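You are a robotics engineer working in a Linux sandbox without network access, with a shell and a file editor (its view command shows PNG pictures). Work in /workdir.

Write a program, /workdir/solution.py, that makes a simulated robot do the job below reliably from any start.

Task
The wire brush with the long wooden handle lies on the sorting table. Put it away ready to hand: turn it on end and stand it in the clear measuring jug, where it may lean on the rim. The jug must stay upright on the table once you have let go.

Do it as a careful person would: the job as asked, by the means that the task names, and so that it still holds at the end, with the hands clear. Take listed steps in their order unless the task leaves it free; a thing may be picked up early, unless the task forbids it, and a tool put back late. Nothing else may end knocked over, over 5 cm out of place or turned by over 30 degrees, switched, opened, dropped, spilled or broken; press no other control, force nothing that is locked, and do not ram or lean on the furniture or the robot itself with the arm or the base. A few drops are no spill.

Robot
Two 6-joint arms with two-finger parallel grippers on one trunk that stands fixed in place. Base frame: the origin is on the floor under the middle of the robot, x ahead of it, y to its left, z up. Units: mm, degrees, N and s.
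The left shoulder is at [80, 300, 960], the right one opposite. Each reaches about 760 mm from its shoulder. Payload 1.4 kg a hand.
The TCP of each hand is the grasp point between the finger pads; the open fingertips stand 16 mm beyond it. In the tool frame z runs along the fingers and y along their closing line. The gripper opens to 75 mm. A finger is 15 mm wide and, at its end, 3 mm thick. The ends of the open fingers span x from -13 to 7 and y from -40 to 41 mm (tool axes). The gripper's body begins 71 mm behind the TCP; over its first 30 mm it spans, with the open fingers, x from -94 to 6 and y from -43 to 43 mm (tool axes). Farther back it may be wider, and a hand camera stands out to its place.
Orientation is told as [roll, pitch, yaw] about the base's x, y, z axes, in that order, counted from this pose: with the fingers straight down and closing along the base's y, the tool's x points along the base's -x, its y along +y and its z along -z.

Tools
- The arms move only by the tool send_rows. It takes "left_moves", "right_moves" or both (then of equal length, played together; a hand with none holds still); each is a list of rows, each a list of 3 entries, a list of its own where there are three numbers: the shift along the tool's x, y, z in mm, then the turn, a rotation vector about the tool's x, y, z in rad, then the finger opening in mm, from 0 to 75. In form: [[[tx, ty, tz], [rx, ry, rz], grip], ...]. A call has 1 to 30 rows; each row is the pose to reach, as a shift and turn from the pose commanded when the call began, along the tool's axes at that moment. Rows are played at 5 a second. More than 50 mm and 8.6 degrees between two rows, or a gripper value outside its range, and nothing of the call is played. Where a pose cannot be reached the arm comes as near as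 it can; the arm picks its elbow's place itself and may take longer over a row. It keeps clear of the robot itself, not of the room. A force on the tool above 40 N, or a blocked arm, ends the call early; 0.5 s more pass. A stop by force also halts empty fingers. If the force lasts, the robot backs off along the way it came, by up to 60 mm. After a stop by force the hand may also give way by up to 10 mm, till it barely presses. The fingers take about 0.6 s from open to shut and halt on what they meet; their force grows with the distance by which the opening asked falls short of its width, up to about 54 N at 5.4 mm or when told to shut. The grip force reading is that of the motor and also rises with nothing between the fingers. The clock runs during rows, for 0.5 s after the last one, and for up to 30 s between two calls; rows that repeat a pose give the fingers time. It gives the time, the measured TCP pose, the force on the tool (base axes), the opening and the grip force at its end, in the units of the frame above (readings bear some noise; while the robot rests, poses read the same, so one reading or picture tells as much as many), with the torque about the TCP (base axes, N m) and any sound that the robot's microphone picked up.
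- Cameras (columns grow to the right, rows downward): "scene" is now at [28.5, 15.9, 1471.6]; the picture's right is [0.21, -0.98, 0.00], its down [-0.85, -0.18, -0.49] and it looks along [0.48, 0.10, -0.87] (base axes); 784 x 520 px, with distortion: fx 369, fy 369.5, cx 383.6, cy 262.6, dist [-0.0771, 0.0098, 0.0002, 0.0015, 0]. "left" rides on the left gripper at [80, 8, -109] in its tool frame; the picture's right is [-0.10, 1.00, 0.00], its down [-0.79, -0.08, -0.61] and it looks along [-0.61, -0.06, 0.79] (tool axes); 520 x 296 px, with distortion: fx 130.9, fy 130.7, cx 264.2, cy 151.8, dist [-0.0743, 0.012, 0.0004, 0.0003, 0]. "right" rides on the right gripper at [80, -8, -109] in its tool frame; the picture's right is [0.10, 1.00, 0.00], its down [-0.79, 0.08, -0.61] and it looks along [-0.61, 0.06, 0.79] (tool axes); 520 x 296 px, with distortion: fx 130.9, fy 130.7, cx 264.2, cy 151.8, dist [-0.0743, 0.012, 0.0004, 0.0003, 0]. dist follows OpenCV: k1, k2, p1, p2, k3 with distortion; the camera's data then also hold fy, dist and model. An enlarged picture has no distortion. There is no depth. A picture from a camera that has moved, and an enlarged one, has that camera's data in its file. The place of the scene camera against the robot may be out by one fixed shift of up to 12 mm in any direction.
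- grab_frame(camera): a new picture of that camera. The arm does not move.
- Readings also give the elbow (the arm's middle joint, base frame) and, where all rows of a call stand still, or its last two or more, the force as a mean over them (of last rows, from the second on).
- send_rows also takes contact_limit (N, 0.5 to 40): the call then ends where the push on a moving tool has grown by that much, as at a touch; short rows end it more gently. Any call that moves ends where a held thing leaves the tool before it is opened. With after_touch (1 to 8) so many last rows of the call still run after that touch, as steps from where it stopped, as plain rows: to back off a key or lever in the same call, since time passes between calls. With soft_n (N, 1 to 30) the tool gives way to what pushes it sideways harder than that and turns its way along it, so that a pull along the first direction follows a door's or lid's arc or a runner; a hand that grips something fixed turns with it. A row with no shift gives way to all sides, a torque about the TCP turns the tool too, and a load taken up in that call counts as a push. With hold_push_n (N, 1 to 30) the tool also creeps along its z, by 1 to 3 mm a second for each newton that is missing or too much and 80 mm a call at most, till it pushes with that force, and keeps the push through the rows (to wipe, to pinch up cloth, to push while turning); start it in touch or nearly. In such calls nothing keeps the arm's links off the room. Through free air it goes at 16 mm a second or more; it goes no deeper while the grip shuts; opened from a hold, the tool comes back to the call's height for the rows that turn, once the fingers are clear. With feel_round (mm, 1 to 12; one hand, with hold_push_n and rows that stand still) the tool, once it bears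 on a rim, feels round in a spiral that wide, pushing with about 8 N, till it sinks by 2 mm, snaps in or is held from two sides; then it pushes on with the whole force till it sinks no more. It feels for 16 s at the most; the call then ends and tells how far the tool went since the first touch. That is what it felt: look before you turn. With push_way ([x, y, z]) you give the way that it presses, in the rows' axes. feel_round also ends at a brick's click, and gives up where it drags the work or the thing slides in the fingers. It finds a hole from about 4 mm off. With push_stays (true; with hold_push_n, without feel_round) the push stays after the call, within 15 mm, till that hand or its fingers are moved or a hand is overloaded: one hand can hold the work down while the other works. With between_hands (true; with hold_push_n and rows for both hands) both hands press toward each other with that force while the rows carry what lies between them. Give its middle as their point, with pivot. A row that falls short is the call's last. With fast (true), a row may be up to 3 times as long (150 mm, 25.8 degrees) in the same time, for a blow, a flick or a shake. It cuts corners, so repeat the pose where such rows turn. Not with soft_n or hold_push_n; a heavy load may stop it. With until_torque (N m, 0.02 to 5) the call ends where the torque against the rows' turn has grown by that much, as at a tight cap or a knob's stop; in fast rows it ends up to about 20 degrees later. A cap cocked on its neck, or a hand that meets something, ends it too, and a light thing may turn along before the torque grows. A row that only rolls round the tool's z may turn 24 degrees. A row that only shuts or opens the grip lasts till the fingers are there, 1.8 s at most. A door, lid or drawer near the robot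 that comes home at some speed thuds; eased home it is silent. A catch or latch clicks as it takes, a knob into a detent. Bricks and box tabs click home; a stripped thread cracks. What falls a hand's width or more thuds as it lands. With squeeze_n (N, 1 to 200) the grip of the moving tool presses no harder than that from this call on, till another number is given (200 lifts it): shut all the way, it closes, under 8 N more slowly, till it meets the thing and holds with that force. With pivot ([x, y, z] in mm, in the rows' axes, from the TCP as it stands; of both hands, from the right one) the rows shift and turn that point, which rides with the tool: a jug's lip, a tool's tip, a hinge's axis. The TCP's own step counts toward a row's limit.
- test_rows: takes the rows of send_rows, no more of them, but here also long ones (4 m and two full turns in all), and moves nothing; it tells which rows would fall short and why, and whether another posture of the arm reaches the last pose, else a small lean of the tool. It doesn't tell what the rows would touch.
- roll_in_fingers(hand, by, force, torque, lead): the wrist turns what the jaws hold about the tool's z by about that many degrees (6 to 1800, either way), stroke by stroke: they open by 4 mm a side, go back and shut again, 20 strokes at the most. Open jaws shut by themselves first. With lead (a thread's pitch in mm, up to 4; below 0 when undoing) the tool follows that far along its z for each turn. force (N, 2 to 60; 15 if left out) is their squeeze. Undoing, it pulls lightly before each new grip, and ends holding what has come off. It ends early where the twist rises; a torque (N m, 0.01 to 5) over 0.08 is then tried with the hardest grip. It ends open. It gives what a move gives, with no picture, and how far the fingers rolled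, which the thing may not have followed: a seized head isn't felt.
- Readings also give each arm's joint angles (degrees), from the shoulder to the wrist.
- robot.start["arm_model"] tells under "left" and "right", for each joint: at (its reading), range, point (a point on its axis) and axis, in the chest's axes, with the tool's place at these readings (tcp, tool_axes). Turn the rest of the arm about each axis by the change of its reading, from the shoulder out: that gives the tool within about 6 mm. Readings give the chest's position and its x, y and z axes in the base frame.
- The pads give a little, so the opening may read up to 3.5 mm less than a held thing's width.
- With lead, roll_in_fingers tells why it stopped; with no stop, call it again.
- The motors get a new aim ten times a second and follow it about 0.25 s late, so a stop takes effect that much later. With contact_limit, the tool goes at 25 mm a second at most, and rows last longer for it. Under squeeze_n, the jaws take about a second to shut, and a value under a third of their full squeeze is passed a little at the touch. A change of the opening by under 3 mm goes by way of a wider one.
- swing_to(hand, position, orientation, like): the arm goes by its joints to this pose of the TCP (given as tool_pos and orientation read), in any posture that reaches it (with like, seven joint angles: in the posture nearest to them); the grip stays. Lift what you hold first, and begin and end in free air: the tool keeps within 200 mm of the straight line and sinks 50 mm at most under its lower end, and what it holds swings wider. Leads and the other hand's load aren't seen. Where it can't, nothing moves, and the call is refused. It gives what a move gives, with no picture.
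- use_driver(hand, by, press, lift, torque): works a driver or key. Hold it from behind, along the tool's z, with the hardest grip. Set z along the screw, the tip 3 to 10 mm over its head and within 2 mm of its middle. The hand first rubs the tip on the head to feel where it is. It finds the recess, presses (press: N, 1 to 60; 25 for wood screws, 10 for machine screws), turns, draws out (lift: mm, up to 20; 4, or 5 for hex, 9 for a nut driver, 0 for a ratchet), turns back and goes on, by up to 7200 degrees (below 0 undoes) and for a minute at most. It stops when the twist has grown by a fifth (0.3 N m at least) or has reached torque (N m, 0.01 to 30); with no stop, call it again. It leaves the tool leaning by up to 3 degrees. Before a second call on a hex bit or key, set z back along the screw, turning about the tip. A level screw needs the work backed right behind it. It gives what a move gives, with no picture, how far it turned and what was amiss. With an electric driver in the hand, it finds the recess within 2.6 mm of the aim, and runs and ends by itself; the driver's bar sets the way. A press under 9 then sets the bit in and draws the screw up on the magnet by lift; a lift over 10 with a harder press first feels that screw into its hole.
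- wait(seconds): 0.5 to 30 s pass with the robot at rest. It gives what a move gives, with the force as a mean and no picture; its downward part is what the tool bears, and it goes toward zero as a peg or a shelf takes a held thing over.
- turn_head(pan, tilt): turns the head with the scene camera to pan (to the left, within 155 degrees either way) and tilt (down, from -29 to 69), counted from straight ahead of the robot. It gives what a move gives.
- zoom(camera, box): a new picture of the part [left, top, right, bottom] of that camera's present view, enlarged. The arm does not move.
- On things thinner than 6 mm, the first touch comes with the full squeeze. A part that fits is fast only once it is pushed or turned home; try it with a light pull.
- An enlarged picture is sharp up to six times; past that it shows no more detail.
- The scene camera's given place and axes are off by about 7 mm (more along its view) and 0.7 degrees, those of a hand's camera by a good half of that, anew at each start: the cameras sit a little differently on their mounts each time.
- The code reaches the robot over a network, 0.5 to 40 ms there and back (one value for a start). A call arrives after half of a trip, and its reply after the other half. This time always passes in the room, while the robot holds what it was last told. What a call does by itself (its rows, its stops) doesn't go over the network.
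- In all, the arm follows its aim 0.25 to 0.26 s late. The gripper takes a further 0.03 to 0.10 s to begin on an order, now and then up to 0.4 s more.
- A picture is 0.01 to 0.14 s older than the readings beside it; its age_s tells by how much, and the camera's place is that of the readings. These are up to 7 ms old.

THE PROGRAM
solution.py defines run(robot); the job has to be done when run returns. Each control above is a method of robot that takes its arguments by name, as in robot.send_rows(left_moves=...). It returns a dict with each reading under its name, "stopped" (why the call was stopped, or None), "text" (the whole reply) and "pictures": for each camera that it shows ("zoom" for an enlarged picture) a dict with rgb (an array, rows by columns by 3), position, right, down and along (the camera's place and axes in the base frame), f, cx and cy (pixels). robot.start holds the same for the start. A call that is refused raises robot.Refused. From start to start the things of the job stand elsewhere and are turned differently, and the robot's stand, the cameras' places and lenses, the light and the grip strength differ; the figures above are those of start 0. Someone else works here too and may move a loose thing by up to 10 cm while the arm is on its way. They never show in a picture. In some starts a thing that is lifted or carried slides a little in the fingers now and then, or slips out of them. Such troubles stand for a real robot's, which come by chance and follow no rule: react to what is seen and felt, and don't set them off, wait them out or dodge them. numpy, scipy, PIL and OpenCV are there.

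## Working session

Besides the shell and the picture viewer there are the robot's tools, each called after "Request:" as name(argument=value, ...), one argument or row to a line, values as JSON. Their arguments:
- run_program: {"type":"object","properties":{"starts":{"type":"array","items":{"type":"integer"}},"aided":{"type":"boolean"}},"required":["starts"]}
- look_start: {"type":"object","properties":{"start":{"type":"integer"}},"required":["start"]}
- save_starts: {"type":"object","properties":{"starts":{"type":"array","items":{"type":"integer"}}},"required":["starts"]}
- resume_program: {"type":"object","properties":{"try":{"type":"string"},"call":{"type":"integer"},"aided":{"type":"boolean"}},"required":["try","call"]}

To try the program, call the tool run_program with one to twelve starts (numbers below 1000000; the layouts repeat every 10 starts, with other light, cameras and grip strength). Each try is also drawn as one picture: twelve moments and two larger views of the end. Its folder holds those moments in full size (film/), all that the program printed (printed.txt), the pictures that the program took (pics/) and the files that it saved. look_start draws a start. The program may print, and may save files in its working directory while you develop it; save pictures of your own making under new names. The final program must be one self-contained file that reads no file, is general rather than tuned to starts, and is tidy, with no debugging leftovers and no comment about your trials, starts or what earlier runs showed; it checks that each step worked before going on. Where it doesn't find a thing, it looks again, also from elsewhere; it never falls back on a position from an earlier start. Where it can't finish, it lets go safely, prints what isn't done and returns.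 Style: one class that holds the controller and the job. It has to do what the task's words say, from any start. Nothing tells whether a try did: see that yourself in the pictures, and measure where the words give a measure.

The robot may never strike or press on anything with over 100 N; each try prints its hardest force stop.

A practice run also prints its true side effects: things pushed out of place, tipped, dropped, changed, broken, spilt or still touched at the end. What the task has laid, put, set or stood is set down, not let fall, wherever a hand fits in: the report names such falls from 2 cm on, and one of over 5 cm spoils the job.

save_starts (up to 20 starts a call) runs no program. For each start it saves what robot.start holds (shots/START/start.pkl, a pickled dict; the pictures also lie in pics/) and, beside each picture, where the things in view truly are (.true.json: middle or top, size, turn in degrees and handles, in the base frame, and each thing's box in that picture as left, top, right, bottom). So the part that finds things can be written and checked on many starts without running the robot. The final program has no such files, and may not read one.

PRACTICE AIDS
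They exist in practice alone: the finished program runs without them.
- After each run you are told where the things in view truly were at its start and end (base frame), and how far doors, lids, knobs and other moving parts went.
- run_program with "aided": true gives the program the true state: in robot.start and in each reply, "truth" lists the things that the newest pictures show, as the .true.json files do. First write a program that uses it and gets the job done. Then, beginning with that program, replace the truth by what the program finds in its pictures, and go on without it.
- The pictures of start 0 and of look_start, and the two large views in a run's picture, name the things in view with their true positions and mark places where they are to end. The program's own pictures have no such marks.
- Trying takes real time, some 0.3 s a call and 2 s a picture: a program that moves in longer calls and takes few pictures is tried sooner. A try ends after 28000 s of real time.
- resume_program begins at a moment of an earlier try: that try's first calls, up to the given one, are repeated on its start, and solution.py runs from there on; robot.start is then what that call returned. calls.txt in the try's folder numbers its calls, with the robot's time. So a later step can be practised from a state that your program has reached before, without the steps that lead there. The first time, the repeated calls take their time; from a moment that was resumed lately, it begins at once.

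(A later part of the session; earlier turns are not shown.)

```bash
        lit = np.r_[False, ndimage.mean(light, labels, np.arange(1, count + 1)) > -1.1]
        things = lit[labels]

        edgy = cv2.morphologyEx(light, cv2.MORPH_GRADIENT, np.ones((3, 3))) > 0.2
        brown = np.maximum(warm + 2 * np.minimum(tint, 0), 0)
        bare = ndimage.binary_erosion((light - 1.5 * brown > -0.55) & ~things & ~edgy)
        bare = sample(view, bare.astype(np.float32), grid) > 0.5
        labels, _ = ndimage.label(ndimage.binary_opening(bare, np.ones((5, 5))))
        bare = labels == 1 + np.argmax(np.bincount(labels.ravel(), minlength=2)[1:])

        levels = [sample(view, things.astype(np.float32), grid + height * UP) > 0.5
                  for height in range(0, 180, 20)]
        table = ndimage.grey_closing(bare | levels[0], size=(11, 11))
        self.map_origin = grid[0, 0]
        self.height_map = ndimage.maximum_filter(20.0 * np.cumprod(levels, 0).sum(0), 9)
        self.edge_map = CELL * (ndimage.distance_transform_edt(table)
                                - ndimage.distance_transform_edt(~table))

    def lookup(self, table_map, points):
        cells = np.rint((points - self.map_origin)[..., :2] / CELL).astype(int)
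        cells = np.clip(cells, 0, np.array(table_map.shape) - 1)
        return table_map[cells[..., 0], cells[..., 1]]

    def jug_places(self, view, middle, reach, step):
        """The likeliest places of the jug on the table within reach of a point."""
        span = np.arange(-reach, reach + 1, step)
        spots = vec(middle[0] + span[:, None], middle[1] + span, 0).reshape(-1, 3)
        spots = spots[(self.lookup(self.edge_map, spots) > 0) & (spots[:, 0] > MAP_X[0])]
        scores = np.hstack([jug_match(view, on_table(part), 4, body_only=True)[0]
                            for part in np.array_split(spots, 1 + len(spots) // 8000)])
        scores -= 0.15 * (self.lookup(self.height_map, spots) > 0)
        for _ in range(4):
            best = spots[scores.argmax()]
            scores[norm(spots - best, axis=1) < 25] = -1
            yield best

    def fit_jug(self, view, spot):
        """The jug's best pose near the spot, with its score, mean match and share seen."""
        def score(spots, probe, body_only=False):
            return jug_match(view, on_table(spots), probe, body_only)[0]

        spot = climb(lambda spots, probe: score(spots, probe, True), spot, (4, 4, 0), (3, 2, 2))
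        spots = spot + vec(0, 0, np.arange(0, 360, 3))
        jug = on_table(climb(score, spots[score(spots, 2).argmax()], (2, 2, 3), (2, 1.5, 1.5)))
        return jug, *np.ravel(jug_match(view, jug[None], 2))

    def find_jug(self, overview):
        fits = []
        for spot in self.jug_places(overview, (500, 0), 480, 5):
            view = self.close_up(vec(spot[0], spot[1], TABLE + 75), 150)
            fits.append(self.fit_jug(view, next(self.jug_places(view, spot, 40, 4))))
            if fits[-1][1] > JUG_SEEN + 0.1:
                break
        jug, score, _, _ = max(fits, key=lambda fit: fit[1])
        return jug if score > JUG_SEEN else None

    def track_jug(self, view):
        """Updates the jug's pose from a picture of its surroundings; tells whether it is seen."""
        fits = [self.fit_jug(view, spot)
                for spot in (place_of(self.jug) * [1, 1, 0],
                             *self.jug_places(view, place_of(self.jug), 128, 4))]
        jug, score, match, share = max(fits, key=lambda fit: fit[1])
        seen = score > JUG_SEEN or (match > JUG_SEEN and share > 0.5)
        if seen:
            self.jug = jug
        return seen

    def brush_places(self, view):
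        """The likeliest places and headings of a long strip of wood on the table."""
        grid = vec(np.arange(200, 950, 7)[:, None], np.arange(-600, 600, 7), TABLE + 20)
        wood = np.nan_to_num(sample(view, view["layers"], grid)[..., 1])
        ridge = cv2.blur(cv2.morphologyEx(wood, cv2.MORPH_TOPHAT, np.ones((7, 7))), (3, 3))
        ridge *= self.lookup(self.edge_map, grid) > -20
        ridge *= np.where(self.lookup(self.height_map, grid) > 0, 0.4, 1)
        seeds = grid.reshape(-1, 3)[np.argsort(-ridge.ravel())[:400]]
        spots = vec(seeds[:, :1], seeds[:, 1:2], np.arange(0, 360, 5)).reshape(-1, 3)
        scores = brush_match(view, on_table(spots, 20), 6)[0]
        for _ in range(3):
            best = spots[scores.argmax()]
            scores[norm((spots - best)[:, :2], axis=1) < 80] = -1
            yield best

    def fit_lying_brush(self, view, spot):
        """The best pose near the spot, with its way of resting and its score."""
        eye, fits = view["position"], []
        for rest, turn in product(BRUSH_RESTS, (0, 180)):
            def score(spots, probe, rest=rest):
                return brush_match(view, on_table(spots, *rest), probe)[0]

            scale = (eye[2] - TABLE - rest[0]) / (eye[2] - TABLE - 20)
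            start = np.r_[eye[:2] + scale * (spot[:2] - eye[:2]), spot[2] + turn]
            best = climb(score, start, (12, 12, 3), (6, 5, 4, 3, 3, 2, 2, 2))
            fits.append((on_table(best, *rest), rest, score(best[None], 2)[0]))
        return max(fits, key=lambda fit: fit[2])

    def find_lying_brush(self, overview):
        fits = []
        for spot in self.brush_places(overview):
            view = self.close_up(vec(spot[0], spot[1], TABLE + 20), 170)
            fits.append(self.fit_lying_brush(view, spot))
            if fits[-1][2] > BRUSH_SEEN:
                break
        return max(fits, key=lambda fit: fit[2])

    def find_standing_brush(self):
        """The best pose of a brush that stands head down in the jug, and its score."""
        view = self.close_up(place_of(self.jug) + 130 * UP, 200)

        def frames(trials):
            lean = (trials[:, 2:4] - trials[:, :2]) / JUG_HEIGHT
            turn = np.degrees(np.arctan(vec(-lean[:, 1], lean[:, 0], 0)))
            foot = place_of(self.jug) + vec(trials[:, 0], trials[:, 1], JUG_FLOOR)
            return pose(foot, turn) @ self.upright(trials[:, 4])

        def score(trials, probe):
            beyond = (shortfall(-norm(trials[:, :2], axis=1), -40, -60)
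                      + shortfall(-norm(trials[:, 2:4], axis=1), -65, -85))
            return brush_match(view, frames(trials), probe)[0] - beyond

        fits = np.array([climb(score, (0, 0, 0, 0, spin), (20, 20, 30, 30, 30),
                               (6, 5, 4, 3, 3, 2, 2, 2), 200, 3000) for spin in range(0, 360, 90)])
        scores = score(fits, 2)
        return frames(fits)[scores.argmax()], scores.max()

    def brush_below(self, hand, expected):
        """The lying brush's pose as the hand's camera shows it, or None."""
        view = self.view_of(self.robot.grab_frame(camera=hand)["pictures"][hand], hand)
        level = expected @ pose(turn=(-self.rest[1], 0, 0))
        spread = np.array([20, 20, 7, 2.5, 5])

        def frames(trials):
            turn = vec(0, trials[:, 3], trials[:, 4])
            return level @ pose(trials[:, :3], turn) @ pose(turn=(self.rest[1], 0, 0))

        def score(trials, probe):
            doubt = 0.006 * np.square(trials / spread).sum(1)
            return brush_match(view, frames(trials), probe)[0] - doubt

        best = climb(score, np.zeros(5), spread, (6, 5, 4, 3, 3, 2.5, 2, 2, 2), 240, 4000)
        brush = frames(best[None])
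        _, match, share = np.ravel(brush_match(view, brush, 3))
        return brush[0] if match > 0.55 and share > 0.15 else None

    def brush_in_hand(self, view):
        """The held brush's pose as the scene picture shows it, or None."""
        tool = self.tool(self.hand)
        expected = tool @ self.held
        spread = np.array([16, 16, 5, 4, 7, 4])

        def frames(trials):
            return pose(trials[:, :3]) @ tool @ pose(turn=trials[:, 3:]) @ inv(tool) @ expected

        def score(trials, probe):
            doubt = 0.006 * np.square(trials / spread).sum(1)
            return brush_match(view, frames(trials), probe)[0] - doubt

        best = climb(score, np.zeros(6), spread, (6, 5, 4, 3, 3, 2.5, 2, 2, 2), 240, 5000)
        brush = frames(best[None])
        _, match, share = np.ravel(brush_match(view, brush, 2))
        return brush[0] if match > 0.5 and share > 0.2 else None

    # Planning

    def room_for(self, centres, radii):
        """Free distance of each ball from the jug, and from the table, its things and the trunk."""
        from_rest = centres[..., 2] - TABLE - self.lookup(self.height_map, centres)
        for box in TRUNK_BOXES:
            from_rest = np.minimum(from_rest, box_distance(box, centres))
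        if self.jug is None:
            return np.full(from_rest.shape, 1e3), from_rest - radii
        local = to_frame(self.jug, centres)
        radius, height = (100, 275) if self.jug_filled else (JUG_RIM + 1, JUG_HEIGHT)
        excess = np.stack([norm(local[..., :2], axis=-1) - radius, local[..., 2] - height], -1)
        from_jug = np.minimum(signed_distance(excess), box_distance(JUG_HANDLE_BOX, local))
        return from_jug - radii, from_rest - radii

    def room(self, hand, joints, held=None, whole_robot=False):
        """Least free distance of the arm and its load from the jug, and from all the rest."""
        tools, arm, arm_radii = arm_at(hand, joints)
        centres, radii = arm[..., :-4, :], arm_radii[:-4]
        if held is not None:
            load = to_base(tools @ held, BRUSH_BALLS[:, :3])
            centres, radii = np.concatenate([centres, load], -2), np.r_[radii, BRUSH_BALLS[:, 3]]
        from_jug, from_rest = self.room_for(centres, radii)
        if not whole_robot:
            from_rest[..., :4] += 14  # the fingertips may come down to the table
            return from_jug.min(-1), from_rest.min(-1)
        other = "left" if hand == "right" else "right"
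        _, other_arm, _ = arm_at(other, joints_for(other, self.tool(other)))
        for ball in other_arm[[0, 14, -10, -7, -5, -2]]:
            from_rest = np.minimum(from_rest, norm(centres - ball, axis=-1) - radii - 80)
        from_rest = from_rest.min(-1)
        if held is not None:
            apart = norm(load[..., [0, -1], None, :] - arm[..., None, -10:, :], axis=-1)
            from_rest = np.minimum(from_rest, (apart - arm_radii[-10:]).min((-1, -2)))
        return from_jug.min(-1), from_rest

    def upright(self, spins):
        """Poses of the brush, head down, with its foot at the origin."""
        return pose(turn=vec(0, 0, spins)) @ pose(turn=(0, 90, 0)) @ pose(-BRUSH_FOOT[0])

    def stand_options(self, hand, held):
        """Tool poses that hold the brush upright over the jug, and the cost of each."""
        brushes = pose(place_of(self.jug) + OVER_JUG * UP) @ self.upright(np.arange(0, 360, 5))
        tools = brushes @ inv(held)
        joints = np.array([joints_for(hand, raised(tools, height))
                           for height in (15, -OVER_JUG / 2, -OVER_JUG)])
        spare = slack(joints).min(0)
        room = np.min(self.room(hand, joints[-1]), 0)

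        eye = self.scene["position"] + self.scene_shift
        angle = np.radians(np.arange(0, 360, 45))
        rim = to_base(self.jug, vec(JUG_RIM * np.cos(angle), JUG_RIM * np.sin(angle), JUG_HEIGHT))
        head = to_base(brushes, vec(np.linspace(0, 133, 8), 0, 0))
        rays = unit(np.concatenate([head, np.broadcast_to(rim, head.shape)], 1) - eye)
        _, centres, radii = arm_at(hand, joints[0], 22)
        aside = norm(np.cross(rays[:, :, None], (centres - eye)[:, None]), axis=-1) - radii
        hidden = np.clip(1 - aside.min(-1) / 30, 0, 1).mean(-1)

        cost = shortfall(spare, 14, 2) + shortfall(room, 35, 10) + 3 * hidden
        return tools, cost + NO_WAY * ((spare < 0) | (room < 5))

    def reach_cost(self, hand, tools):
        """The cost of taking or leaving the brush on the table with the tool at each pose."""
        joints = np.array([joints_for(hand, raised(tools, height)) for height in (0, 55)])
        spare = slack(joints).min(0)
        cost = np.full(spare.shape, NO_WAY)
        able = spare > 0
        if able.any():
            from_jug, from_rest = np.min(self.room(hand, joints[:, able]), 1)
            cost[able] = (shortfall(spare[able], 10, -1) + 2 * shortfall(from_jug, 45, 15)
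                          + 2 * shortfall(from_rest, 20, 8))
        return cost

    def grasps(self, stations, tilts, rolls=(0,)):
        """Tool poses over a level brush, how it then lies in the tool, and the cost of each.

        The tool stands at a station along the brush, points toward its head by the tilt, leans
        sideways by the roll, and has its camera toward the one end or the other.
        """
        station, tilt, roll, facing = np.array(list(product(stations, tilts, rolls, (0, 180)))).T
        depth = max(-4, 16 - self.rest[0])
        square = (pose(vec(station, 0, depth), vec(0, -tilt, 0)) @ pose(turn=vec(0, 0, facing))
                  @ FINGERS_DOWN)
        held = inv(square) @ pose(turn=(self.rest[1], 0, 0))
        return pose(turn=vec(roll, 0, 0)) @ square, held, (roll / 14) ** 2 + (tilt / 80) ** 2

    def standing_grasps(self, hand, stations):
        """Grasps of the handle with which this hand can stand the brush in the jug."""
        grasps, helds, cost = self.grasps(stations, (-8, 0, 10, 20, 30, 40))
        cost += ((grasps[:, 0, 3] + 70) / 40) ** 2
        cost += [self.stand_options(hand, held)[1].min() for held in helds]
        return grasps[cost < NO_WAY], cost[cost < NO_WAY]

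    def handy_spots(self):
        """Free level poses for the brush, and the cost of going on from each."""
        spots = np.array(list(product(range(260, 760, 30), range(-510, 511, 30),
                                      range(0, 360, 15))), float)
        levels = on_table(spots, self.rest[0])
        balls = to_base(levels, BRUSH_BALLS[:, :3])
        inside = self.lookup(self.edge_map, balls)
        inside = np.minimum(inside[:, 4:].min(1), inside.min(1) + 50)
        from_jug = self.room_for(balls, BRUSH_BALLS[:, 3])[0].min(1)
        free = (inside > 45) & (from_jug > 30) & (self.lookup(self.height_map, balls).max(1) == 0)
        levels = levels[free]
        onward = np.full(len(levels), 20.0)
        for hand in SIDE:
            for grasp, cost in zip(*self.standing_grasps(hand, (-70,))):
                onward = np.minimum(onward, cost + self.reach_cost(hand, levels @ grasp))
        return levels, onward + shortfall(inside[free], 140, 45) + shortfall(from_jug[free], 90, 30)

    def best_spot(self, hand, grasp, start, levels, onward):
        """The best tool pose for laying the brush down, coming from start, and its cost."""
        tools = levels @ grasp
        way = norm(joints_for(hand, tools) - joints_for(hand, start), axis=-1)
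        cost = onward + self.reach_cost(hand, tools) + way / 400
        return tools[cost.argmin()], cost.min()

    def choose_grasp(self, level):
        """The hand, its grasp, and whether that grasp serves to stand the brush in the jug."""
        plans = []
        for hand in SIDE:
            grasps, cost = self.standing_grasps(hand, (-55, -70, -85))
            cost = cost + self.reach_cost(hand, level @ grasps)
            plans += [(each, hand, grasp, True) for each, grasp in zip(cost, grasps)]
        detour = 1.0 + self.regrasps
        if min((plan[0] for plan in plans), default=NO_WAY) > detour + 0.3:
            levels, onward = self.handy_spots()
            good = np.argsort(onward)[:1200]
            grasps, _, awkward = self.grasps((100, 70, 40, -40, -70, -100), range(-50, 51, 10),
                                             (0, -12, 12, -25, 25, -38, 38))
            awkward += ((grasps[:, 0, 3] - BRUSH_BALANCE[0, 0]) / 180) ** 2
            for hand in SIDE:
                cost = awkward + self.reach_cost(hand, level @ grasps)
                for k in np.argsort(cost)[:min(40, np.sum(cost < NO_WAY))]:
                    _, later = self.best_spot(hand, grasps[k], level @ grasps[k],
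                                              levels[good], onward[good])
                    plans.append((detour + cost[k] + later, hand, grasps[k], False))
        cost, *plan = min(plans, key=lambda plan: plan[0], default=(NO_WAY,))
        if cost >= NO_WAY:
            raise RuntimeError("the brush is out of reach")
        return plan

    # The job

    regrasps = 0

    def survey(self):
        """Finds the jug and returns the lying brush's pose, or None if it stands in the jug."""
        missing = "jug"
        for number, (pan, tilt) in enumerate(HEAD_VIEWS):
            overview = self.overview(pan, tilt)
            if number == 0:
                self.map_table(overview)
            jug = self.find_jug(overview)
            if jug is None:
                continue
            self.jug, missing = jug, "brush"
            standing = self.find_standing_brush()[1] if self.hand else 0
            if standing > BRUSH_SEEN and self.jug_filled:
                return None
            brush, rest, lying = self.find_lying_brush(overview)
            if standing > max(0.5, lying - 0.1 * self.jug_filled):
                return None
            if lying > BRUSH_SEEN - 0.04 * number:
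                self.rest, self.jug_filled = rest, False
                return brush
        raise RuntimeError(f"the {missing} is not to be seen")

    def pick(self, hand, brush, grasp):
        """Comes down on the brush in steps, guided by the hand's camera, and lifts it."""
        self.hand = hand
        grasp = pose(turn=(-self.rest[1], 0, 0)) @ grasp
        self.travel(hand, raised(brush @ grasp, 150))
        for height in (55, 0):
            if height:
                before = place_of(self.jug)
                self.track_jug(self.close_up(before + 75 * UP, 230))
                if norm(place_of(self.jug) - before) > 15:
                    if self.reach_cost(hand, (brush @ grasp)[None])[0] > 2:
                        raise RuntimeError("the jug has come into the hand's way")
            seen = self.brush_below(hand, brush)
            if seen is None:
                raise RuntimeError("the brush is no longer where it was")
            shift = place_of(seen @ grasp) - place_of(brush @ grasp)
            twist = heading_of(seen @ inv(brush))
            if norm(shift) > 55 or abs(twist) > 12:
                raise RuntimeError("the brush is no longer where it was")
            shift[2] = 0 if height else np.clip(shift[2], -6, 6) / 2
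            pivot = place_of(brush @ grasp)
            brush = pose(pivot + shift, (0, 0, twist)) @ pose(-pivot) @ brush
            if height:
                self.line(hand, pose(shift) @ self.aim[hand])
            self.steer(hand, raised(brush @ grasp, height), 5 if height else 3)
        self.set_fingers(hand, 0.0)
        if not 8 < self.gap(hand) < 44:
            self.set_fingers(hand, OPEN)
            raise RuntimeError("the fingers missed the brush")
        self.held = inv(grasp)
        self.rise(hand, 75)

    def lay_down(self):
        """Lays the held brush on free table, where its handle can be taken well."""
        hand = self.hand
        grasp = pose(turn=(self.rest[1], 0, 0)) @ inv(self.held)
        goal, cost = self.best_spot(hand, grasp, self.aim[hand], *self.handy_spots())
        if cost >= NO_WAY:
            raise RuntimeError("there is no free spot for the brush")
        self.travel(hand, raised(goal, 70))
        self.steer(hand, raised(goal, 25))
        self.steer(hand, raised(goal, 12))
        self.line(hand, raised(self.aim[hand], goal[2, 3] - 4 - self.tool(hand)[2, 3]), 4)
        self.held = None
        self.regrasps += 1
        self.set_fingers(hand, OPEN)

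    def align_over_jug(self):
        """Brings the brush upright over the jug's middle; returns its seen pose in the tool."""
        hand, held = self.hand, self.held
        for _ in range(7):
            tools, cost = self.stand_options(hand, held)
            way = norm(joints_for(hand, tools) - joints_for(hand, self.tool(hand)), axis=-1)
            best = np.argmin(cost + np.sqrt(way) / 8)
            if cost[best] >= NO_WAY:
                raise RuntimeError("the jug is out of reach with this grasp")
            if way[best] > 20:
                self.travel(hand, raised(tools[best], 15))
            self.steer(hand, tools[best])
            view = self.close_up(place_of(self.jug) + 190 * UP, 260)
            if not self.track_jug(view):
                raise RuntimeError("the jug is not to be seen under the brush")
            brush = self.brush_in_hand(view)
            if brush is None:
                raise RuntimeError("the brush is not to be seen in the hand")
            held = inv(self.tool(hand)) @ brush
            offset = to_base(brush, BRUSH_FOOT)[0] - place_of(self.jug)
            if norm(offset[:2]) < 7 and brush[2, 0] < -np.cos(np.radians(7)):
                return held
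        raise RuntimeError("the brush does not come to rest over the jug")

    def stand_in_jug(self):
        """Lowers the brush onto the jug's floor, lets go and draws the hand back."""
        hand = self.hand
        held = self.align_over_jug()

        def foot_height():
            return to_base(self.tool(hand) @ held, BRUSH_FOOT)[0, 2] - TABLE - JUG_FLOOR

        self.jug_filled = True
        self.line(hand, raised(self.aim[hand], 25 - foot_height()))
        self.line(hand, raised(self.aim[hand], -15 - foot_height()), 4, contact_limit=8)
        self.held = None
        self.set_fingers(hand, OPEN)
        self.line(hand, raised(self.aim[hand], 20) @ pose((0, 0, -40)), 8)
        self.rise(hand, 110)

    def run(self):
        for _ in range(10):
            try:
                if self.held is not None:
                    self.lay_down()
                for hand in SIDE:
                    self.park(hand)
                brush = self.survey()
                if brush is None:
                    print("Done: the brush stands in the upright jug.")
                    return
                level = brush @ pose(turn=(-self.rest[1], 0, 0))
                hand, grasp, serves = self.choose_grasp(level)
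                self.pick(hand, brush, grasp)
                if serves:
                    self.stand_in_jug()
            except (RuntimeError, self.robot.Refused) as trouble:
                print(f"Setback: {trouble}.")
        print("Not done: the brush does not stand in the jug.")


def run(robot):
    BrushJob(robot).run()
E
cat > dev/hook.py <<'E'


# ---- development hook (not part of the final program)
import pickle as _pk, time as _time, traceback as _tb, builtins as _bi
np.set_printoptions(precision=1, suppress=True, linewidth=200)
_LOG = []; _TXT = []; _T = {}; _REC = []
def _p(*a): _TXT.append(' '.join(str(x) for x in a))
def print(*a): _p('PRINT', *a); _bi.print(*a)
def _tb_frame():
    b = _T.get('wire brush')
    if not b: return None
    return np.array(b['centre']), np.array(b['handles'][0]), b['yaw'], b['tilt'], b['foot_top_z']
def _berr(F):
    t = _tb_frame()
    if F is None or t is None: return 'n/a' if F is not None else None
    c, h = to_base(F, np.array([[0, 0, -13.], [-76, 0, 0]]))
    return f'err c {c - t[0]} h {h - t[1]}'
def _jerr(F):
    j = _T.get('measuring jug')
    if F is None or not j: return 'n/a' if F is not None else None
    a = np.radians(j['yaw']); c = np.array(j['centre'][:2]) - 14 * np.array([np.cos(a), np.sin(a)])
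    return f'err {F[:2, 3] - c} yaw {(heading_of(F) - j["yaw"] + 180) % 360 - 180:.0f}'
class _Rob:
    def __init__(s, r):
        s.r = r; s.start = r.start; s.Refused = r.Refused; s.n = 0; s.last = {}; s.note(r.start)
    def note(s, o):
        msg = ''
        for t in o.get('truth') or []:
            if t['name'] != 'buckle':
                _T[t['name']] = t; k = (t['centre'], t['yaw'], t['tilt'], t['foot_top_z'][0])
                if s.last.get(t['name']) != k: msg += f' {t["name"].split()[1].upper()} {np.array(k[0]).astype(int)} y{k[1]:.0f} t{k[2]} z{k[3]:.0f}'
                s.last[t['name']] = k
        return msg
    def __getattr__(s, name):
        def f(**kw):
            s.n += 1
            o = getattr(s.r, name)(**kw)
            msg = s.note(o)
            _LOG.append((name, kw, {k: v for k, v in o.items() if k != 'truth'}, dict(_T)))
            if name in ('send_rows', 'swing_to', 'wait'):
                h = 'left' if 'left_moves' in kw else kw.get('hand', 'right')
                ex = {k: v for k, v in o.items() if not k.startswith(('left_', 'right_', 'chest', 'head')) and 'allow' not in k and k not in ('t', 'text', 'truth', 'pictures') and v}
                _p(f'  #{s.n} t{o["t"]} {h[0]} n{len(kw.get(h + "_moves", []))} {np.array(o[h + "_tool_pos"]).astype(int)} F{np.array(o[h + "_force"]).astype(int)} g{o[h + "_finger_gap"]}{msg}', ex or '')
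            elif msg: _p(f'  #{s.n} {name}{msg}')
            return o
        return f
def _wrap(name, show, rec=False):
    old = getattr(BrushJob, name, None)
    if old is None: return
    def f(self, *a, **k):
        if show is None: _p(name); return old(self, *a, **k)
        st = {k: (dict(v) if isinstance(v, dict) else v) for k, v in self.__dict__.items() if k != 'robot'}
        n0 = len(_LOG); t0 = _time.process_time(); o = old(self, *a, **k)
        _p(f'{name} #{self.robot.n} ({_time.process_time() - t0:.1f}s)', show(self, o, a))
        if rec: _REC.append(dict(name=name, state=st, args=[{k: v for k, v in x.items() if k != 'layers'} if isinstance(x, dict) else x for x in a], calls=(n0, len(_LOG)), out=o, truth=dict(_T)))
        return o
    setattr(BrushJob, name, f)
_LAST = {}
def _spy(name):
    old = globals()[name]
    def f(view, frames, *a, **k):
        o = old(view, frames, *a, **k)
        if len(frames) == 1: _LAST.setdefault(name, []).append(tuple(round(float(x[0]), 2) for x in o))
        return o
    globals()[name] = f
_spy('brush_match'); _spy('jug_match')
def _sc(n, k=3): return sorted(_LAST.pop(n, []), reverse=True)[:k]
_wrap('find_jug', lambda s, o, a: f'{_jerr(o)} {_sc("jug_match")}', True)
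_wrap('track_jug', lambda s, o, a: f'{o} {s.jug[:2, 3]} {_jerr(s.jug)} {_sc("jug_match")}', True)
_wrap('find_lying_brush', lambda s, o, a: f'{o[0][:2, 3]} {heading_of(o[0]):.0f} {_berr(o[0])} {o[1]} {[x[0] for x in _sc("brush_match", 4)]}', True)
_wrap('find_standing_brush', lambda s, o, a: f'{_berr(o[0])} {o[1]:.2f}', True)
_wrap('brush_below', lambda s, o, a: f'{_berr(o)} {_sc("brush_match")}', True)
_wrap('brush_in_hand', lambda s, o, a: f'{_berr(o)} {_sc("brush_match")} nominal {_berr(s.tool(s.hand) @ s.held)}', True)
_wrap('brush_in_fingers', lambda s, o, a: f'{_sc("brush_match")} nominal {_berr(s.tool(s.hand) @ s.held)}', True)
_wrap('choose_grasp', lambda s, o, a: f'{o[0]} at {o[1][:3, 3]} z {o[1][:3, 2] * 10} x {o[1][:3, 0] * 10} serves {o[-1]} q {joints_for(o[0], a[0] @ o[1])} room {np.array(s.room(o[0], joints_for(o[0], a[0] @ o[1])))}', True)
for _n in ('pick', 'lay_down', 'stand_in_jug', 'survey'): _wrap(_n, None)
def run(robot):
    try:
        BrushJob(_Rob(robot)).run()
    except Exception:
        print(_tb.format_exc()[-900:])
    finally:
        open('log.txt', 'w').write('\n'.join(_TXT) + '\n')
        _pk.dump(dict(start={k: v for k, v in robot.start.items()}, calls=_LOG, rec=_REC), open('log.pkl', 'wb'))
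E
cat > dev/build.sh <<'E'
cat /workdir/main.py /workdir/dev/hook.py $1 > /workdir/solution.py
E
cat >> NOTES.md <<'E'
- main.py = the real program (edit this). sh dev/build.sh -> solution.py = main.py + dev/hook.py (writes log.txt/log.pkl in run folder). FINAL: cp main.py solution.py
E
cat > dev/t_plan.py <<'E'
import sys; sys.path.insert(0,'.')
from main import *
import pickle,glob,time
np.set_printoptions(precision=1,suppress=True,linewidth=190)
class Fake:
    Refused=KeyError
    def __init__(s,d): s.start=pickle.load(open('shots/0/start.pkl','rb')); s.d=d; s.r=dict(s.start); s.rows=0
    def send_rows(s,left_moves=None,right_moves=None,**k):
        h='left' if left_moves else 'right'; m=left_moves or right_moves; s.rows+=len(m)
        P=pose([[0,0,0]]+[r[0] for r in m],np.degrees([[0,0,0]]+[r[1] for r in m])); st=inv(P[:-1])@P[1:]
        assert norm(place_of(st),axis=1).max()<50 and norm(turn_of(st),axis=1).max()<8.6 and len(m)<=30
        T=s.job.aim[h]@P[-1]; s.r=dict(s.r); s.r[h+'_tool_pos']=T[:3,3]; s.r[h+'_orientation']=Rotation.from_matrix((T@FINGERS_DOWN)[:3,:3]).as_euler('xyz',degrees=True); s.r[h+'_finger_gap']=max(m[-1][2],22)
        return s.r
if __name__=='__main__':
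  for f in sorted(glob.glob('runs/004*2?/survey.pkl')):
    d=pickle.load(open(f,'rb')); r=Fake(d); J=r.job=BrushJob(r); t0=time.time()
    for h in SIDE: J.park(h)
    J.scene=d['scene']; v=J.view_of(J.scene,'scene'); J.map_table(v)
    J.close_up=lambda *a: J.view_of(d['jug'],'scene'); J.jug=J.find_jug(v)
    J.close_up=lambda *a: J.view_of(d['brush'],'scene'); b,rest,sc=J.find_lying_brush(v)
    print(f[9:16],'jugyaw err',round((heading_of(J.jug)-d['truth']['measuring jug']['yaw']+180)%360-180),J.jug[:2,3],b[:2,3],round(heading_of(b)),rest,f'{time.time()-t0:.1f}')
    for k in range(3):
        t0=time.time(); h,g,serves=J.choose_grasp(b); r.rows=0
        print('   ',h,serves,g[0,3],'z',g[:3,2]*10,'x',g[:3,0]*10,'q',joints_for(h,b@g),np.array(J.room(h,joints_for(h,b@g))),f'{time.time()-t0:.1f}')
        J.track_jug=lambda v:True; J.brush_below=lambda h,e:e; J.brush_in_hand=lambda v:J.tool(J.hand)@J.held
        J.pick(h,b,g)
        if serves:
            c=J.stand_options(h,J.held)[1].min(); J.align_over_jug(); print('       stand q',joints_for(h,J.aim[h]),f'cost {c:.2f} rows {r.rows}'); J.stand_in_jug(); J.park(h); break
        held=J.held; J.lay_down(); b=raised(J.aim[h],4)@held; print('       laid',b[:3,3],round(heading_of(b))); J.park(h)
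E
sh dev/build.sh; python3 dev/t_plan.py
```

```text
start20 jugyaw err 0 [489.8 -26. ] [ 706.4 -148.5] -5 (33.0, 0.0) 2.4
    right False -40.0 z [ 6.4  0.  -7.7] x [-7.7  0.  -6.4] q [ 16.8  72.4  49.1  20.5 -13.6  16.8] [21.3 30.8] 0.9
       laid [470. 210. 753.] 45
    left True -70.0 z [ 1.7  0.  -9.8] x [ 9.8 -0.   1.7] q [-31.6  39.6 111.1  26.9   9.7 103.6] [45.5 26.6] 0.2
       stand q [-31.7   8.2  99.5  -7.2 -18.    3.3] cost 0.00 rows 74
start21 jugyaw err 1 [417.3 -42.8] [ 538.6 -165.2] 52 (33.0, 0.0) 2.3
    right True -70.0 z [ 5.   0.  -8.7] x [-8.7  0.  -5. ] q [  6.3  42.2 104.6  11.1  20.8 -41.2] [44.9 29.6] 0.2
       stand q [ 12.8  20.9  76.3  69.4  59.1 105.4] cost 0.33 rows 64
start22 jugyaw err 0 [383.  -30.2] [ 604.2 -257.5] 59 (33.0, 0.0) 2.2
    right True -85.0 z [ 5.   0.  -8.7] x [ 8.7 -0.   5. ] q [-17.   58.7  82.3  30.8  29.  106.5] [250.7  26.6] 0.2
       stand q [39.8 -7.5 95.3 32.2  0.2 -0.1] cost 0.00 rows 68
start23 jugyaw err 1 [360.1  86. ] [ 477.1 -173.9] -41 (33.0, 0.0) 2.2
    right True -70.0 z [ 1.7  0.  -9.8] x [ 9.8 -0.   1.7] q [  35.3   42.1  106.3   29.3   -9.7 -103.9] [44.6 26.6] 0.2
       stand q [ 35.4   9.5  95.6   4.1  58.1 -16.5] cost 0.00 rows 74
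start24 jugyaw err 0 [460.7  80.7] [623.4 -98.7] -139 (33.0, 0.0) 2.2
    right False 100.0 z [-7.7  0.  -6.4] x [ 6.4 -0.  -7.7] q [  9.7  46.7 109.3 -21.6  23.5 -21.4] [135.7  17.5] 0.8
       laid [290. 210. 753.] -90
    left True -70.0 z [ 3.4  0.  -9.4] x [ 9.4 -0.   3.4] q [ 18.8  28.3 140.5  17.9 -18.9 -70.1] [114.7  26.5] 0.2
       stand q [-25.7  -6.7 106.   11.   -8.8   3.2] cost 0.00 rows 62
start25 jugyaw err -1 [453.4  -9.7] [ 663.1 -180.7] -2 (33.0, 0.0) 2.3
    right True -85.0 z [ 3.4  0.  -9.4] x [-9.4  0.  -3.4] q [13.7 63.5 60.6 36.6 -5.2 14.6] [82.6 28.5] 0.2
       stand q [ 15.1  35.7  57.6  73.   69.4 104.7] cost 1.03 rows 65
start26 jugyaw err -1 [549.7 141.4] [ 567.7 -170.2] -162 (33.0, 0.0) 2.2
    right False 40.0 z [-1.7  0.  -9.8] x [ 9.8 -0.  -1.7] q [14.2 61.3 64.3 44.5  0.7 -3.9] [192.8  27.6] 0.7
       laid [ 560. -300.  753.] -90
    right True -70.0 z [  0.   0. -10.] x [10. -0.  0.] q [ 12.8  70.   47.7  62.3   0.  -77.2] [215.6  27. ] 0.2
       stand q [29.5 49.6 47.1 -6.7 55.5 -0. ] cost 0.00 rows 68
start27 jugyaw err 0 [521.7 -89.4] [620.6   4.9] 150 (33.0, 0.0) 2.1
    left False 100.0 z [-7.7  0.  -6.4] x [ 6.4 -0.  -7.7] q [-26.9  49.  105.8 -24.7  -2.2   1.8] [34.  17.5] 1.2
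       laid [470. 270. 753.] -150
    left True -70.0 z [  0.   0. -10.] x [10. -0.  0.] q [  3.   68.8  50.2  61.    0.  -27. ] [247.1  27. ] 0.2
       stand q [-26.9  31.7  77.2 -18.9 -53.1   0. ] cost 0.00 rows 64
start28 jugyaw err 1 [549.1 189. ] [ 544.  -173.7] 92 (33.0, 0.0) 2.1
    right True -70.0 z [  0.   0. -10.] x [10. -0.  0.] q [ 1.5 62.3 63.3 54.5  0.  89.6] [258.6  27. ] 0.2
       stand q [37.2 47.4 51.  -8.4 32.8 -0. ] cost 0.01 rows 69
start29 jugyaw err 0 [504.5 -81.7] [652.9 -13.5] 150 (33.0, 0.0) 2.2
    left False 39.99999999999999 z [-6.4  1.6 -7.5] x [ 7.7  1.3 -6.3] q [-24.2  73.3  48.5  18.6 -13.   -3.1] [33.5 24.1] 1.2/workdir/main.py:397: UserWarning: Gimbal lock detected. Setting third angle to zero since it is not possible to uniquely determine all angles.
  if not self.play(hand, arm_at(hand, np.transpose(joints))[0]):
/workdir/main.py:374: UserWarning: Gimbal lock detected. Setting third angle to zero since it is not possible to uniquely determine all angles.
  return self.play(hand, start @ pose(share * place_of(change), share * turn_of(change)),
/workdir/main.py:439: UserWarning: Gimbal lock detected. Setting third angle to zero since it is not possible to uniquely determine all angles.
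  self.play(hand, np.array([self.aim[hand]] * 3))
Traceback (most recent call last):
  File "/workdir/dev/t_plan.py", line 29, in <module>
    held=J.held; J.lay_down(); b=raised(J.aim[h],4)@held; print('       laid',b[:3,3],round(heading_of(b))); J.park(h)
                 ~~~~~~~~~~^^
  File "/workdir/main.py", line 859, in lay_down
    self.travel(hand, raised(goal, 70))
    ~~~~~~~~~~~^^^^^^^^^^^^^^^^^^^^^^^^
  File "/workdir/main.py", line 434, in travel
    raise RuntimeError(f"the {hand} arm has no clear way")
RuntimeError: the left arm has no clear way
```

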